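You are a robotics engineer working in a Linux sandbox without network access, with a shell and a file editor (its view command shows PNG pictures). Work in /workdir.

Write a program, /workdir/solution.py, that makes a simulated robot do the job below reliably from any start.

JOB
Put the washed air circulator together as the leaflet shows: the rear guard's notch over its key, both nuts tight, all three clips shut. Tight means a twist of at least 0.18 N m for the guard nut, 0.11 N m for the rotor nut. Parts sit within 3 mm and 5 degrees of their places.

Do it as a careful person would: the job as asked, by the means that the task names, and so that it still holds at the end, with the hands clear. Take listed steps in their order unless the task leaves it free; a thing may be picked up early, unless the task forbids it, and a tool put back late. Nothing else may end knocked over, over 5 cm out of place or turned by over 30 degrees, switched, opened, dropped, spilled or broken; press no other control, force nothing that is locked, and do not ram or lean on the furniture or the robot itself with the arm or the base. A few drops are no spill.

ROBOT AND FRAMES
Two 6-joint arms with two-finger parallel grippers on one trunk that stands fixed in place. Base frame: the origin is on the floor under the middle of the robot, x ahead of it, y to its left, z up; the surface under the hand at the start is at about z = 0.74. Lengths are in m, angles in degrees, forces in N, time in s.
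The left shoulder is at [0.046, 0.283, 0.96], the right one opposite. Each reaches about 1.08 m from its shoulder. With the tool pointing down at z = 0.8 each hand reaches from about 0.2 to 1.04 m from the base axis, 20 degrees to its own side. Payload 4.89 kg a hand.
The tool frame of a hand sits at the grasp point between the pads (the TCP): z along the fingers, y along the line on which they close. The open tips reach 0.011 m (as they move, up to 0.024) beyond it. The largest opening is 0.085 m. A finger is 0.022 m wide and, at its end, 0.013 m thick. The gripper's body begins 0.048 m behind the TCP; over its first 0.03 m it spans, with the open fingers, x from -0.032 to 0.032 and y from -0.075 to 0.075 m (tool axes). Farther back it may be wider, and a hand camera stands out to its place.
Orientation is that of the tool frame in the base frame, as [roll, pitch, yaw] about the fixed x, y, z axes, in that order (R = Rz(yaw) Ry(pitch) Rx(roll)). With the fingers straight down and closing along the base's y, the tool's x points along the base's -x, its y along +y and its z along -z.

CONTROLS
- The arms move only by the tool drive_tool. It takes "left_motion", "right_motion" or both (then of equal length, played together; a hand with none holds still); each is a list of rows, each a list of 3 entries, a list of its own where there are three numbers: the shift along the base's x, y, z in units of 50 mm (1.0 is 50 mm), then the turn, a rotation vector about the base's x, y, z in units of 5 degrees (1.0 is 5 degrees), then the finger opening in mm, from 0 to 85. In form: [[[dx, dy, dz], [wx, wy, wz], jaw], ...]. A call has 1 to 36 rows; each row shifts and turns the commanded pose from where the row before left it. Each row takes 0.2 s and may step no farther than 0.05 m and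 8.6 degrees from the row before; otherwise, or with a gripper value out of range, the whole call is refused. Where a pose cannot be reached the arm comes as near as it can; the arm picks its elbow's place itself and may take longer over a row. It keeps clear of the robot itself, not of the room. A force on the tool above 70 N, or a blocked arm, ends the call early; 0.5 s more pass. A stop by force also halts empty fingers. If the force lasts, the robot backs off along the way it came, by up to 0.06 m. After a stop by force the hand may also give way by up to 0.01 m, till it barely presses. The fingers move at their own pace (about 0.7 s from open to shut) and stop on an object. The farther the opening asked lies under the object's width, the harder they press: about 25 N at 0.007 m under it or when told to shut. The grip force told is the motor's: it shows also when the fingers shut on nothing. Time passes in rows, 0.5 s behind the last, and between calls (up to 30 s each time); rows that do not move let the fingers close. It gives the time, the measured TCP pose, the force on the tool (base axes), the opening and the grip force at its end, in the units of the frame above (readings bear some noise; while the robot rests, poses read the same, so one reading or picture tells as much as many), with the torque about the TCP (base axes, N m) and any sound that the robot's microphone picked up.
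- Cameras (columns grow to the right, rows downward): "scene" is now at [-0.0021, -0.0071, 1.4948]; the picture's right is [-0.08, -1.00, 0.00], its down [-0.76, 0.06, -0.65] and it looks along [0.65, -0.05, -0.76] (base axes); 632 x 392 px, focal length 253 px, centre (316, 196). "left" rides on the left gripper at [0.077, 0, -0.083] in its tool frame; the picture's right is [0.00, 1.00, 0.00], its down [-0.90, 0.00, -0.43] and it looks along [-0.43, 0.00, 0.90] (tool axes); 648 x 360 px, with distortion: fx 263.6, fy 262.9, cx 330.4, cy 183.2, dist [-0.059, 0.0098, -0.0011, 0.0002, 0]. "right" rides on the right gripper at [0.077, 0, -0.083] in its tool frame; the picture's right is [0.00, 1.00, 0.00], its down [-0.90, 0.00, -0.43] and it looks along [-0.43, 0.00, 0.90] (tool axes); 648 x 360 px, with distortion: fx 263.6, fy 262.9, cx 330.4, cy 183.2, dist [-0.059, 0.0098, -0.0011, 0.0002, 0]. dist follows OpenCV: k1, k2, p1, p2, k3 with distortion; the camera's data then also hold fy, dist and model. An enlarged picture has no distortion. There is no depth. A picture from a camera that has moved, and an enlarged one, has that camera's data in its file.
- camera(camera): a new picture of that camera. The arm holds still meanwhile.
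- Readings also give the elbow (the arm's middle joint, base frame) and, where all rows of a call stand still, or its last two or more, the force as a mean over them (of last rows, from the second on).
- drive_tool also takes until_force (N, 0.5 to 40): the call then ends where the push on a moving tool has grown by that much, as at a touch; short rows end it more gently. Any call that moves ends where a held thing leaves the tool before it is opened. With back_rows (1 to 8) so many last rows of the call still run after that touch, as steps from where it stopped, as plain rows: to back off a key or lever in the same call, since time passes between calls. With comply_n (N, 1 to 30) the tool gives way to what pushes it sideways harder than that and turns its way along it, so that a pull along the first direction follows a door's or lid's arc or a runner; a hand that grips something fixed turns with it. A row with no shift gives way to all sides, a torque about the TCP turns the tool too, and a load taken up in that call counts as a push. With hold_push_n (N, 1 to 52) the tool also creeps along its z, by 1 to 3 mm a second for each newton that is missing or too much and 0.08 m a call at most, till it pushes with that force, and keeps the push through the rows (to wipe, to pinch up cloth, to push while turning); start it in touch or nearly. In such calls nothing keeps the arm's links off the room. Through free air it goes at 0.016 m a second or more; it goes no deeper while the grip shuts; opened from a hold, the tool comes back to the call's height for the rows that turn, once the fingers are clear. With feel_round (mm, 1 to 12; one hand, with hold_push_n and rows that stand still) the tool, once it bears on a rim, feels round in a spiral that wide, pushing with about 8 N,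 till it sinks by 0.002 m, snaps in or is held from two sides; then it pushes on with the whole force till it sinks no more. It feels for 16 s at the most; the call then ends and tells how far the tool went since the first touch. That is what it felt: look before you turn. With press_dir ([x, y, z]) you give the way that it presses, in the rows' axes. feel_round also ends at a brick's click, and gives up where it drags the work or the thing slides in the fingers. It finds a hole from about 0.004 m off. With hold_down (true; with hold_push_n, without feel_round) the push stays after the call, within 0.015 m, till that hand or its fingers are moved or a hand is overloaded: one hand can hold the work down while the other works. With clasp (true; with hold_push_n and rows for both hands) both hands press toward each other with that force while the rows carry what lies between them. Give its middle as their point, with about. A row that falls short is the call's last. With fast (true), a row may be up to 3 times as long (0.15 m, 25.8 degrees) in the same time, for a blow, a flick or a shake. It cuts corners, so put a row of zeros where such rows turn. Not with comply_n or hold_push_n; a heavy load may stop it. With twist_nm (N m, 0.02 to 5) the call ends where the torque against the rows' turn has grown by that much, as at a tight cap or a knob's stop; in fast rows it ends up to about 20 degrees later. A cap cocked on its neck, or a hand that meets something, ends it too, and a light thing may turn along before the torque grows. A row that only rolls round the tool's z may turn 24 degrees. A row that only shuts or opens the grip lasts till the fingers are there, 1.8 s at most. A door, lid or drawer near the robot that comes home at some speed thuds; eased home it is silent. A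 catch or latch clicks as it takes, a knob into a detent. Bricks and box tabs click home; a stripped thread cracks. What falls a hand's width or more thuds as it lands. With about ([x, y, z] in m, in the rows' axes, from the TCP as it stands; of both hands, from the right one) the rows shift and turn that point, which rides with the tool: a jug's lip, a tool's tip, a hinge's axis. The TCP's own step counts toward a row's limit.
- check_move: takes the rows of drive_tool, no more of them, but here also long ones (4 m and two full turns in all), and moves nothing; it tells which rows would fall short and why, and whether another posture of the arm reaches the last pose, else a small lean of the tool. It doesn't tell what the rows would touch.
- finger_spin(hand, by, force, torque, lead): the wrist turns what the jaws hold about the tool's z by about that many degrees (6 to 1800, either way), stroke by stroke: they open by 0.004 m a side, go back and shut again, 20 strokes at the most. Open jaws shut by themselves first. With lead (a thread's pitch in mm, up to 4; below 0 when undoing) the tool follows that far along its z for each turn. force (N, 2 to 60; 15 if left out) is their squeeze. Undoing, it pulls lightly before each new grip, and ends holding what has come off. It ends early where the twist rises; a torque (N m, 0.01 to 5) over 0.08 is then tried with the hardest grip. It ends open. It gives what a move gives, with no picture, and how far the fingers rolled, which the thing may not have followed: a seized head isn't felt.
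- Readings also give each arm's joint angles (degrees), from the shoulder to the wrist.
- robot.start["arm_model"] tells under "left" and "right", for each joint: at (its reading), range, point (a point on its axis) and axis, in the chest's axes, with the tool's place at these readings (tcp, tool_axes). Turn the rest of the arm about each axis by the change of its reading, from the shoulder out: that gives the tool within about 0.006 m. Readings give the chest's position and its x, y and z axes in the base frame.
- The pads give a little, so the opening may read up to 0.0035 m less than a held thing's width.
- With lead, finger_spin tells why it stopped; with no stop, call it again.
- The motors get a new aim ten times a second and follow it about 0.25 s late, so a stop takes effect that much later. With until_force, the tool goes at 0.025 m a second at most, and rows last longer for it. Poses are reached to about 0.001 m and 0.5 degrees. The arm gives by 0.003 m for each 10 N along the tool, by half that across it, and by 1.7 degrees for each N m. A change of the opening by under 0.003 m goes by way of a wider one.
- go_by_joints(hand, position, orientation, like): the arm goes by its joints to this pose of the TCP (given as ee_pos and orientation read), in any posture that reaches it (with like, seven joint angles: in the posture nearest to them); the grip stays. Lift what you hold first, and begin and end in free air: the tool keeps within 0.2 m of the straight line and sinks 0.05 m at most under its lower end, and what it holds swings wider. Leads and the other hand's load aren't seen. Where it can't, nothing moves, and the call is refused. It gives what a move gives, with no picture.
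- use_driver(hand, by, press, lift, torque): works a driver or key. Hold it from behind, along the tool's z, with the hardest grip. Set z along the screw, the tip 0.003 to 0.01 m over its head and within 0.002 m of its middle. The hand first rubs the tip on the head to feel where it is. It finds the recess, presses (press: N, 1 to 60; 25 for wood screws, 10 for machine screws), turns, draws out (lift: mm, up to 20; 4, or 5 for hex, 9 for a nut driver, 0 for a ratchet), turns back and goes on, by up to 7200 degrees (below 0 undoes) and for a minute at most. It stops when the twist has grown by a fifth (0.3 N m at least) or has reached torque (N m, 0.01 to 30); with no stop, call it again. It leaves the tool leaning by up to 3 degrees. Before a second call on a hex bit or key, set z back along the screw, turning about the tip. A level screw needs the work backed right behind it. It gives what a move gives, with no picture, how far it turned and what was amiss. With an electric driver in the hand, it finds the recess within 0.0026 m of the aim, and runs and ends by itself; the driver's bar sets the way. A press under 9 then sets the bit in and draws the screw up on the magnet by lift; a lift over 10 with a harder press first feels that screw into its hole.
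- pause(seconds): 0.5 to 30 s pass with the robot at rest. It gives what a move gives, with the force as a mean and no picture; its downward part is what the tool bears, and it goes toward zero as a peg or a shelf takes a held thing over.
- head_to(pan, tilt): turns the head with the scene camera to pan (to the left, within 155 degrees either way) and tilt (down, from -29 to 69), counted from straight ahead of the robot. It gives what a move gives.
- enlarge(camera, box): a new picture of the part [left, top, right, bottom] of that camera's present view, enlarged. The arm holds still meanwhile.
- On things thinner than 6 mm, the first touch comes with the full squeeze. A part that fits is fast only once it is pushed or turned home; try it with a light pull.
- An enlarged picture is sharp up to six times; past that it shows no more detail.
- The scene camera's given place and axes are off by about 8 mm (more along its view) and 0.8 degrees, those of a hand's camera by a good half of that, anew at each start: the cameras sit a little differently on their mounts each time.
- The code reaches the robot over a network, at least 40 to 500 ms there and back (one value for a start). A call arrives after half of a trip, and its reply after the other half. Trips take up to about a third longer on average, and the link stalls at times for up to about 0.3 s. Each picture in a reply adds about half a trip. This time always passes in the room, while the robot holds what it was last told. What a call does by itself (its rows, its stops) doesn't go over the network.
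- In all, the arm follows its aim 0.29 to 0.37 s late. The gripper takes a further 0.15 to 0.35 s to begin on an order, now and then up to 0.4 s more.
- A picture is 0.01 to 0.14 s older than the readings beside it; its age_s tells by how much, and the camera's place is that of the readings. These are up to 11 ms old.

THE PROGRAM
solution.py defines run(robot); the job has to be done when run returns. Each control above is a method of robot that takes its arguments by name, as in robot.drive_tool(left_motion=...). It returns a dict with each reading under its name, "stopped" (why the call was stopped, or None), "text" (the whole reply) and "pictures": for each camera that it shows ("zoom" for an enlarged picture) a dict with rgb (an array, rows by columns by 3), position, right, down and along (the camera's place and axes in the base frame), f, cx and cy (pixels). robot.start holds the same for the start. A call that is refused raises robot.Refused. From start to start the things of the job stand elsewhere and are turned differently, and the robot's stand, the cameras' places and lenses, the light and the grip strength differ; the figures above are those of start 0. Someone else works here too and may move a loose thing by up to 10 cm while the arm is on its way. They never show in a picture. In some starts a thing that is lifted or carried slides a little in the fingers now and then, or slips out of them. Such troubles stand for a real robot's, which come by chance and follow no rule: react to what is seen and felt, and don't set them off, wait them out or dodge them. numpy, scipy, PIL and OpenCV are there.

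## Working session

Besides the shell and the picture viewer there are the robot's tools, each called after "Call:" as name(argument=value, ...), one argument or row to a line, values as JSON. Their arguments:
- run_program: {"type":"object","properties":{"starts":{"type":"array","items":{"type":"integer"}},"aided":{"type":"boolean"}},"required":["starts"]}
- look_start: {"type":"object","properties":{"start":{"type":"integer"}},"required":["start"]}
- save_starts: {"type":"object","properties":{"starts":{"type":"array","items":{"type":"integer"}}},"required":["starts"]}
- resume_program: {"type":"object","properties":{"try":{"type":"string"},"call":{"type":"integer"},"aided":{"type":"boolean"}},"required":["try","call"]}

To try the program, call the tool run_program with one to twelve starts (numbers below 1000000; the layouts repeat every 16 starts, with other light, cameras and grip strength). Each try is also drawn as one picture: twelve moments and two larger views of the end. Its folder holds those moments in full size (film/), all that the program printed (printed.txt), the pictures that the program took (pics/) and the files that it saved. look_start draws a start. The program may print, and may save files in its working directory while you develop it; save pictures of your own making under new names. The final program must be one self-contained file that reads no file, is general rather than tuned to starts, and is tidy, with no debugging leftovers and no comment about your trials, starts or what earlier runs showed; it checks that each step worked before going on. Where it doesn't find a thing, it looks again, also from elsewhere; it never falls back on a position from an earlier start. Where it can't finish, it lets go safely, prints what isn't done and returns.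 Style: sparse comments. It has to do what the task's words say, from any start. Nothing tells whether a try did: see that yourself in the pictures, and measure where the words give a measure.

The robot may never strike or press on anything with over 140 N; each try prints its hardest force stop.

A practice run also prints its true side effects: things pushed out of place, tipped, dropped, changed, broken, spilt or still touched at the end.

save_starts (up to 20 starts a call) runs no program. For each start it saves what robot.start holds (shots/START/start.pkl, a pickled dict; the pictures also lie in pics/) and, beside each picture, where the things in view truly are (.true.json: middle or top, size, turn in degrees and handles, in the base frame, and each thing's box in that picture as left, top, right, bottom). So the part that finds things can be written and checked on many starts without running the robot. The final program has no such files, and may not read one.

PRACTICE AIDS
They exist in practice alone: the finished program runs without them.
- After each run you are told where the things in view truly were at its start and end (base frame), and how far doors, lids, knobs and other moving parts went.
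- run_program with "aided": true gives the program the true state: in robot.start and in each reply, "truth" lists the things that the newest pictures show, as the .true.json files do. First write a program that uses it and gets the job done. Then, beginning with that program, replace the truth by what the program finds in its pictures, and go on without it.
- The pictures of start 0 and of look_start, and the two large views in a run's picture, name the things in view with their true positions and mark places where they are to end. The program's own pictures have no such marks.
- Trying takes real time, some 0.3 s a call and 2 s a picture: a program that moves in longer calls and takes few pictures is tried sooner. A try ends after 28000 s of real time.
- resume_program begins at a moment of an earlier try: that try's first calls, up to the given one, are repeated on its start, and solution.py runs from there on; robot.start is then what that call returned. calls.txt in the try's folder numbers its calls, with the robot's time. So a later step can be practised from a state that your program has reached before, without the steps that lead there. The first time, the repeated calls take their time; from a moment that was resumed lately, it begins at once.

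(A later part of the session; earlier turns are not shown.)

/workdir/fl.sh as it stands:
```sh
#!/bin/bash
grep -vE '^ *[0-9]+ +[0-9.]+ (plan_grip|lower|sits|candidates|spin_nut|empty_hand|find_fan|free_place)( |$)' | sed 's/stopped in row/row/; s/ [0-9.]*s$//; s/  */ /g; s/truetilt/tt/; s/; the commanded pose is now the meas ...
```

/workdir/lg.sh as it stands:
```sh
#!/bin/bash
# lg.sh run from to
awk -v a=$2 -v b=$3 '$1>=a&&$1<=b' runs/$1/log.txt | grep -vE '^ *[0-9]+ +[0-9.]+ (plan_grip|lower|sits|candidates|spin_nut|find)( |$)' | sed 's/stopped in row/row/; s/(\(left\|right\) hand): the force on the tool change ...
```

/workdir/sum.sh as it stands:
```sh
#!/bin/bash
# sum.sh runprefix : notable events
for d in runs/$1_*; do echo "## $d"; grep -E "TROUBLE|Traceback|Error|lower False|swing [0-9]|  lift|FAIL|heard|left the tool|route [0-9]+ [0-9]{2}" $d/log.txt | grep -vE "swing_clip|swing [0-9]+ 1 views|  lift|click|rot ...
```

Call:
run_program(
  starts=[112,113,114,115,116,117,118,119],
  aided=true,
)

```text
start 112: the program ran to its end; ended at 844 s after 263 calls; force stops 0; side effects: none; picture: runs/044_start112/film.png
truly, at the start (base frame, m): circulator motor middle [0.736, -0.174, 0.824], turned -160.0 degrees; rear wire guard middle [0.466, -0.124, 0.761], turned -14.0 degrees; rotor middle [0.948, 0.027, 0.754], turned 51.0 degrees; front wire guard middle [1.011, -0.184, 0.769], turned 89.0 degrees; guard nut middle [0.807, 0.096, 0.748], turned -70.0 degrees; rotor nut middle [0.786, 0.001, 0.751], turned 145.0 degrees; lower guard clip middle [0.437, -0.237, 0.777], turned to -0.0 degrees (shut 90.0, open 0.0); right guard clip middle [0.567, -0.104, 0.777], turned to -0.0 degrees (shut 90.0, open 0.0); leaflet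 middle [0.795, 0.26, 0.873], turned 0.0 degrees; left guard clip middle [0.386, -0.058, 0.777], turned to -0.0 degrees (shut 90.0, open 0.0)
truly, at the end (base frame, m): circulator motor middle [0.736, -0.174, 0.824], turned -160.0 degrees; rear wire guard middle [0.738, -0.182, 0.866], turned -161.0 degrees; rotor middle [0.737, -0.17, 0.882], turned 14.0 degrees; front wire guard middle [0.735, -0.175, 0.91], turned 74.0 degrees; guard nut middle [0.736, -0.174, 0.856], turned -94.0 degrees; rotor nut middle [0.736, -0.174, 0.907], turned -136.0 degrees; right guard clip middle [0.673, -0.245, 0.892], turned to 90.0 degrees (shut 90.0, open 0.0)
truly, parts that move: lower guard clip turns from 90 (shut) to 0 (open) degrees: -0 at the start, -0 to 90 on the way, 90 at the end; right guard clip turns from 90 (shut) to 0 (open) degrees: -0 at the start, -0 to 90 on the way, 90 at the end; left guard clip turns from 90 (shut) to 0 (open) degrees: -0 at the start, -0 to 90 on the way, 90 at the end
The air circulator is assembled.

start 113: the program ran to its end; ended at 881 s after 245 calls; force stops 0; side effects: none; picture: runs/044_start113/film.png
truly, at the start (base frame, m): circulator motor middle [0.746, 0.141, 0.824], turned 127.0 degrees; rear wire guard middle [0.898, 0.36, 0.761], turned -93.0 degrees; rotor middle [0.929, -0.164, 0.754], turned -90.0 degrees; front wire guard middle [0.73, -0.098, 0.769], turned -17.0 degrees; rotor nut middle [0.926, -0.061, 0.751], turned -78.0 degrees; lower guard clip middle [0.781, 0.366, 0.777], turned to -0.0 degrees (shut 90.0, open 0.0); right guard clip middle [0.938, 0.266, 0.777], turned to -0.0 degrees (shut 90.0, open 0.0)
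truly, at the end (base frame, m): circulator motor middle [0.745, 0.141, 0.824], turned 123.0 degrees; rear wire guard middle [0.738, 0.136, 0.866], turned 122.0 degrees; rotor middle [0.75, 0.139, 0.882], turned -70.0 degrees; front wire guard middle [0.747, 0.14, 0.91], turned -3.0 degrees; guard nut middle [0.745, 0.141, 0.856], turned -149.0 degrees; rotor nut middle [0.745, 0.141, 0.907], turned -63.0 degrees; right guard clip middle [0.662, 0.185, 0.893], turned to 90.0 degrees (shut 90.0, open 0.0)
truly, parts that move: lower guard clip turns from 90 (shut) to 0 (open) degrees: -0 at the start, -0 to 90 on the way, 90 at the end; right guard clip turns from 90 (shut) to 0 (open) degrees: -0 at the start, -0 to 90 on the way, 90 at the end; left guard clip turns from 90 (shut) to 0 (open) degrees: -0 at the start, -0 to 90 on the way, 90 at the end
The air circulator is assembled.

start 114: the program ran to its end; ended at 826 s after 241 calls; force stops 0; side effects: none; picture: runs/044_start114/film.png
truly, at the start (base frame, m): circulator motor middle [0.781, 0.055, 0.824], turned -20.0 degrees; rear wire guard middle [0.767, 0.403, 0.761], turned -7.0 degrees; rotor middle [0.974, -0.214, 0.754], turned -163.0 degrees; front wire guard middle [0.757, -0.236, 0.769], turned 92.0 degrees; guard nut middle [0.957, 0.166, 0.748], turned 4.0 degrees; rotor nut middle [0.905, -0.085, 0.751], turned 135.0 degrees; lower guard clip middle [0.753, 0.287, 0.777], turned to -0.0 degrees (shut 90.0, open 0.0); left guard clip middle [0.679, 0.458, 0.777], turned to -0.0 degrees (shut 90.0, open 0.0); right guard clip middle [0.864, 0.437, 0.777], turned to -0.0 degrees (shut 90.0, open 0.0)
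truly, at the end (base frame, m): circulator motor middle [0.781, 0.054, 0.824], turned -20.0 degrees; rear wire guard middle [0.784, 0.063, 0.866], turned -19.0 degrees; rotor middle [0.78, 0.049, 0.882], turned -158.0 degrees; front wire guard middle [0.78, 0.053, 0.91], turned 107.0 degrees; guard nut middle [0.781, 0.054, 0.856], turned 22.0 degrees; rotor nut middle [0.781, 0.054, 0.907], turned 159.0 degrees
truly, parts that move: lower guard clip turns from 90 (shut) to 0 (open) degrees: -0 at the start, -0 to 90 on the way, 90 at the end; left guard clip turns from 90 (shut) to 0 (open) degrees: -0 at the start, -0 to 90 on the way, 90 at the end; right guard clip turns from 90 (shut) to 0 (open) degrees: -0 at the start, -0 to 90 on the way, 90 at the end
The air circulator is assembled.

start 115: the program ran to its end; ended at 982 s after 268 calls; force stops 0; side effects: none; picture: runs/044_start115/film.png
truly, at the start (base frame, m): circulator motor middle [0.687, 0.079, 0.824], turned 90.0 degrees; rear wire guard middle [0.757, 0.38, 0.761], turned 93.0 degrees; rotor middle [0.981, -0.214, 0.754], turned 169.0 degrees; front wire guard middle [0.711, -0.22, 0.769], turned -151.0 degrees; guard nut middle [0.998, 0.23, 0.748], turned -65.0 degrees; rotor nut middle [0.878, 0.025, 0.751], turned 46.0 degrees; left guard clip middle [0.718, 0.285, 0.777], turned to -0.0 degrees (shut 90.0, open 0.0); right guard clip middle [0.707, 0.471, 0.777], turned to -0.0 degrees (shut 90.0, open 0.0)
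truly, at the end (base frame, m): circulator motor middle [0.687, 0.079, 0.824], turned 91.0 degrees; rear wire guard middle [0.678, 0.079, 0.866], turned 92.0 degrees; rotor middle [0.685, 0.075, 0.882], turned -171.0 degrees; front wire guard middle [0.688, 0.078, 0.91], turned -127.0 degrees; guard nut middle [0.687, 0.079, 0.856], turned -145.0 degrees; rotor nut middle [0.687, 0.079, 0.907], turned 16.0 degrees; right guard clip middle [0.638, 0.16, 0.892], turned to 90.0 degrees (shut 90.0, open 0.0)
truly, parts that move: left guard clip turns from 90 (shut) to 0 (open) degrees: -0 at the start, -0 to 90 on the way, 90 at the end; right guard clip turns from 90 (shut) to 0 (open) degrees: -0 at the start, -0 to 90 on the way, 90 at the end; lower guard clip turns from 90 (shut) to 0 (open) degrees: -0 at the start, -0 to 90 on the way, 90 at the end
Looking again, because the left arm was stopped: stopped in row 18 (left hand): the held thing left the tool; the commanded pose is now the measured one.
The air circulator is assembled.

start 116: the program ran to its end; ended at 945 s after 295 calls; force stops 0; side effects: none; picture: runs/044_start116/film.png
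truly, at the start (base frame, m): circulator motor middle [0.77, 0.205, 0.824], turned -90.0 degrees; rear wire guard middle [0.787, 0.487, 0.761], turned -158.0 degrees; rotor middle [0.943, -0.097, 0.754], turned 113.0 degrees; front wire guard middle [0.712, -0.111, 0.769], turned 2.0 degrees; guard nut middle [0.65, 0.216, 0.748], turned 31.0 degrees; rotor nut middle [0.878, 0.244, 0.751], turned 89.0 degrees; right guard clip middle [0.716, 0.412, 0.777], turned to -0.0 degrees (shut 90.0, open 0.0)
truly, at the end (base frame, m): circulator motor middle [0.765, 0.203, 0.824], turned -98.0 degrees; rear wire guard middle [0.774, 0.202, 0.866], turned -98.0 degrees; rotor middle [0.76, 0.203, 0.882], turned 125.0 degrees; front wire guard middle [0.764, 0.203, 0.91], turned 17.0 degrees; guard nut middle [0.765, 0.203, 0.856], turned 11.0 degrees; rotor nut middle [0.765, 0.203, 0.907], turned 173.0 degrees; lower guard clip middle [0.67, 0.216, 0.893], turned to 90.0 degrees (shut 90.0, open 0.0)
truly, parts that move: right guard clip turns from 90 (shut) to 0 (open) degrees: -0 at the start, -0 to 90 on the way, 90 at the end; left guard clip turns from 90 (shut) to 0 (open) degrees: -0 at the start, -0 to 90 on the way, 90 at the end; lower guard clip turns from 90 (shut) to 0 (open) degrees: -0 at the start, -0 to 90 on the way, 90 at the end
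The air circulator is assembled.

start 117: the program ran to its end; ended at 1254 s after 434 calls; force stops 0; side effects: none; picture: runs/044_start117/film.png
truly, at the start (base frame, m): circulator motor middle [0.804, -0.256, 0.824], turned -99.0 degrees; rear wire guard middle [0.52, -0.171, 0.761], turned -4.0 degrees; rotor middle [0.945, -0.053, 0.754], turned 79.0 degrees; front wire guard middle [1.008, -0.25, 0.769], turned -91.0 degrees; guard nut middle [0.676, -0.174, 0.748], turned -77.0 degrees; rotor nut middle [0.744, -0.045, 0.751], turned 4.0 degrees; lower guard clip middle [0.512, -0.288, 0.777], turned to -0.0 degrees (shut 90.0, open 0.0); right guard clip middle [0.616, -0.134, 0.777], turned to -0.0 degrees (shut 90.0, open 0.0); left guard clip middle [0.43, -0.12, 0.777], turned to -0.0 degrees (shut 90.0, open 0.0); leaflet middle [0.916, 0.156, 0.873], turned 1.0 degrees
truly, at the end (base frame, m): circulator motor middle [0.806, -0.253, 0.824], turned -103.0 degrees; rear wire guard middle [0.815, -0.256, 0.866], turned -105.0 degrees; rotor middle [0.802, -0.25, 0.882], turned 89.0 degrees; front wire guard middle [0.805, -0.253, 0.91], turned -153.0 degrees; guard nut middle [0.806, -0.253, 0.856], turned -14.0 degrees; rotor nut middle [0.806, -0.253, 0.907], turned -9.0 degrees
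truly, parts that move: lower guard clip turns from 90 (shut) to 0 (open) degrees: -0 at the start, -0 to 90 on the way, 90 at the end; right guard clip turns from 90 (shut) to 0 (open) degrees: -0 at the start, -0 to 90 on the way, 90 at the end; left guard clip turns from 90 (shut) to 0 (open) degrees: -0 at the start, -0 to 90 on the way, 90 at the end
Looking again, because the right arm was stopped: stopped in row 14 (right hand): the held thing left the tool; the commanded pose is now the measured one.
Looking again, because the fingers did not close on the rear guard.
Looking again, because the guard nut is not where it was.
Looking again, because the right arm was stopped: stopped in row 10 (right hand): the held thing left the tool; the commanded pose is now the measured one.
Looking again, because the front guard is not where it was.
The air circulator is assembled.

start 118: the program ran to its end; ended at 1364 s after 457 calls; force stops 0; side effects: none; picture: runs/044_start118/film.png
truly, at the start (base frame, m): circulator motor middle [0.798, -0.046, 0.824], turned -18.0 degrees; rear wire guard middle [0.55, -0.11, 0.761], turned 99.0 degrees; rotor middle [1.079, 0.137, 0.754], turned -105.0 degrees; front wire guard middle [1.028, -0.118, 0.769], turned -174.0 degrees; guard nut middle [0.665, 0.109, 0.748], turned -53.0 degrees; rotor nut middle [0.814, 0.129, 0.751], turned -154.0 degrees; leaflet middle [0.759, 0.288, 0.873], turned -1.0 degrees; left guard clip middle [0.52, -0.208, 0.777], turned to -0.0 degrees (shut 90.0, open 0.0); right guard clip middle [0.492, -0.024, 0.777], turned to -0.0 degrees (shut 90.0, open 0.0); lower guard clip middle [0.666, -0.092, 0.777], turned to -0.0 degrees (shut 90.0, open 0.0)
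truly, at the end (base frame, m): circulator motor middle [0.798, -0.047, 0.824], turned -20.0 degrees; rear wire guard middle [0.801, -0.038, 0.866], turned -20.0 degrees; rotor middle [0.803, -0.049, 0.882], turned -75.0 degrees; front wire guard middle [1.119, -0.077, 0.769], turned -175.0 degrees; guard nut middle [0.798, -0.047, 0.856], turned -22.0 degrees; rotor nut middle [0.798, -0.047, 0.907], turned -116.0 degrees
truly, parts that move: left guard clip turns from 90 (shut) to 0 (open) degrees: -0 at the start, -0 to -0 on the way, -0 at the end; right guard clip turns from 90 (shut) to 0 (open) degrees: -0 at the start, -0 to -0 on the way, -0 at the end; lower guard clip turns from 90 (shut) to 0 (open) degrees: -0 at the start, -0 to -0 on the way, -0 at the end
Looking again, because the front guard is not where it was.
Looking again, because the front guard is out of reach.
Looking again, because the front guard is out of reach.
Looking again, because the front guard is out of reach.
Looking again, because the front guard is out of reach.
Looking again, because the front guard is out of reach.
Looking again, because the front guard is out of reach.
Looking again, because the front guard is out of reach.
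Stopped, because the front guard is out of reach. Not done: front guard on, clips shut.

start 119: the program ran to its end; ended at 956 s after 241 calls; force stops 0; side effects: none; picture: runs/044_start119/film.png
truly, at the start (base frame, m): circulator motor middle [0.763, 0.126, 0.824], turned 26.0 degrees; rear wire guard middle [0.811, 0.419, 0.761], turned -135.0 degrees; rotor middle [0.945, -0.172, 0.754], turned 10.0 degrees; front wire guard middle [0.724, -0.188, 0.769], turned -29.0 degrees; guard nut middle [0.927, 0.154, 0.748], turned -119.0 degrees; rotor nut middle [0.979, 0.08, 0.751], turned -121.0 degrees; right guard clip middle [0.777, 0.321, 0.777], turned to -0.0 degrees (shut 90.0, open 0.0); lower guard clip middle [0.728, 0.501, 0.777], turned to -0.0 degrees (shut 90.0, open 0.0)
truly, at the end (base frame, m): circulator motor middle [0.763, 0.126, 0.824], turned 23.0 degrees; rear wire guard middle [0.759, 0.135, 0.866], turned 22.0 degrees; rotor middle [0.763, 0.13, 0.882], turned 34.0 degrees; front wire guard middle [0.763, 0.126, 0.91], turned -7.0 degrees; guard nut middle [0.763, 0.126, 0.856], turned 4.0 degrees; rotor nut middle [0.763, 0.126, 0.907], turned -76.0 degrees
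truly, parts that move: right guard clip turns from 90 (shut) to 0 (open) degrees: -0 at the start, -0 to 90 on the way, 90 at the end; lower guard clip turns from 90 (shut) to 0 (open) degrees: -0 at the start, -0 to 90 on the way, 90 at the end; left guard clip turns from 90 (shut) to 0 (open) degrees: -0 at the start, -0 to 90 on the way, 90 at the end
The air circulator is assembled.
```

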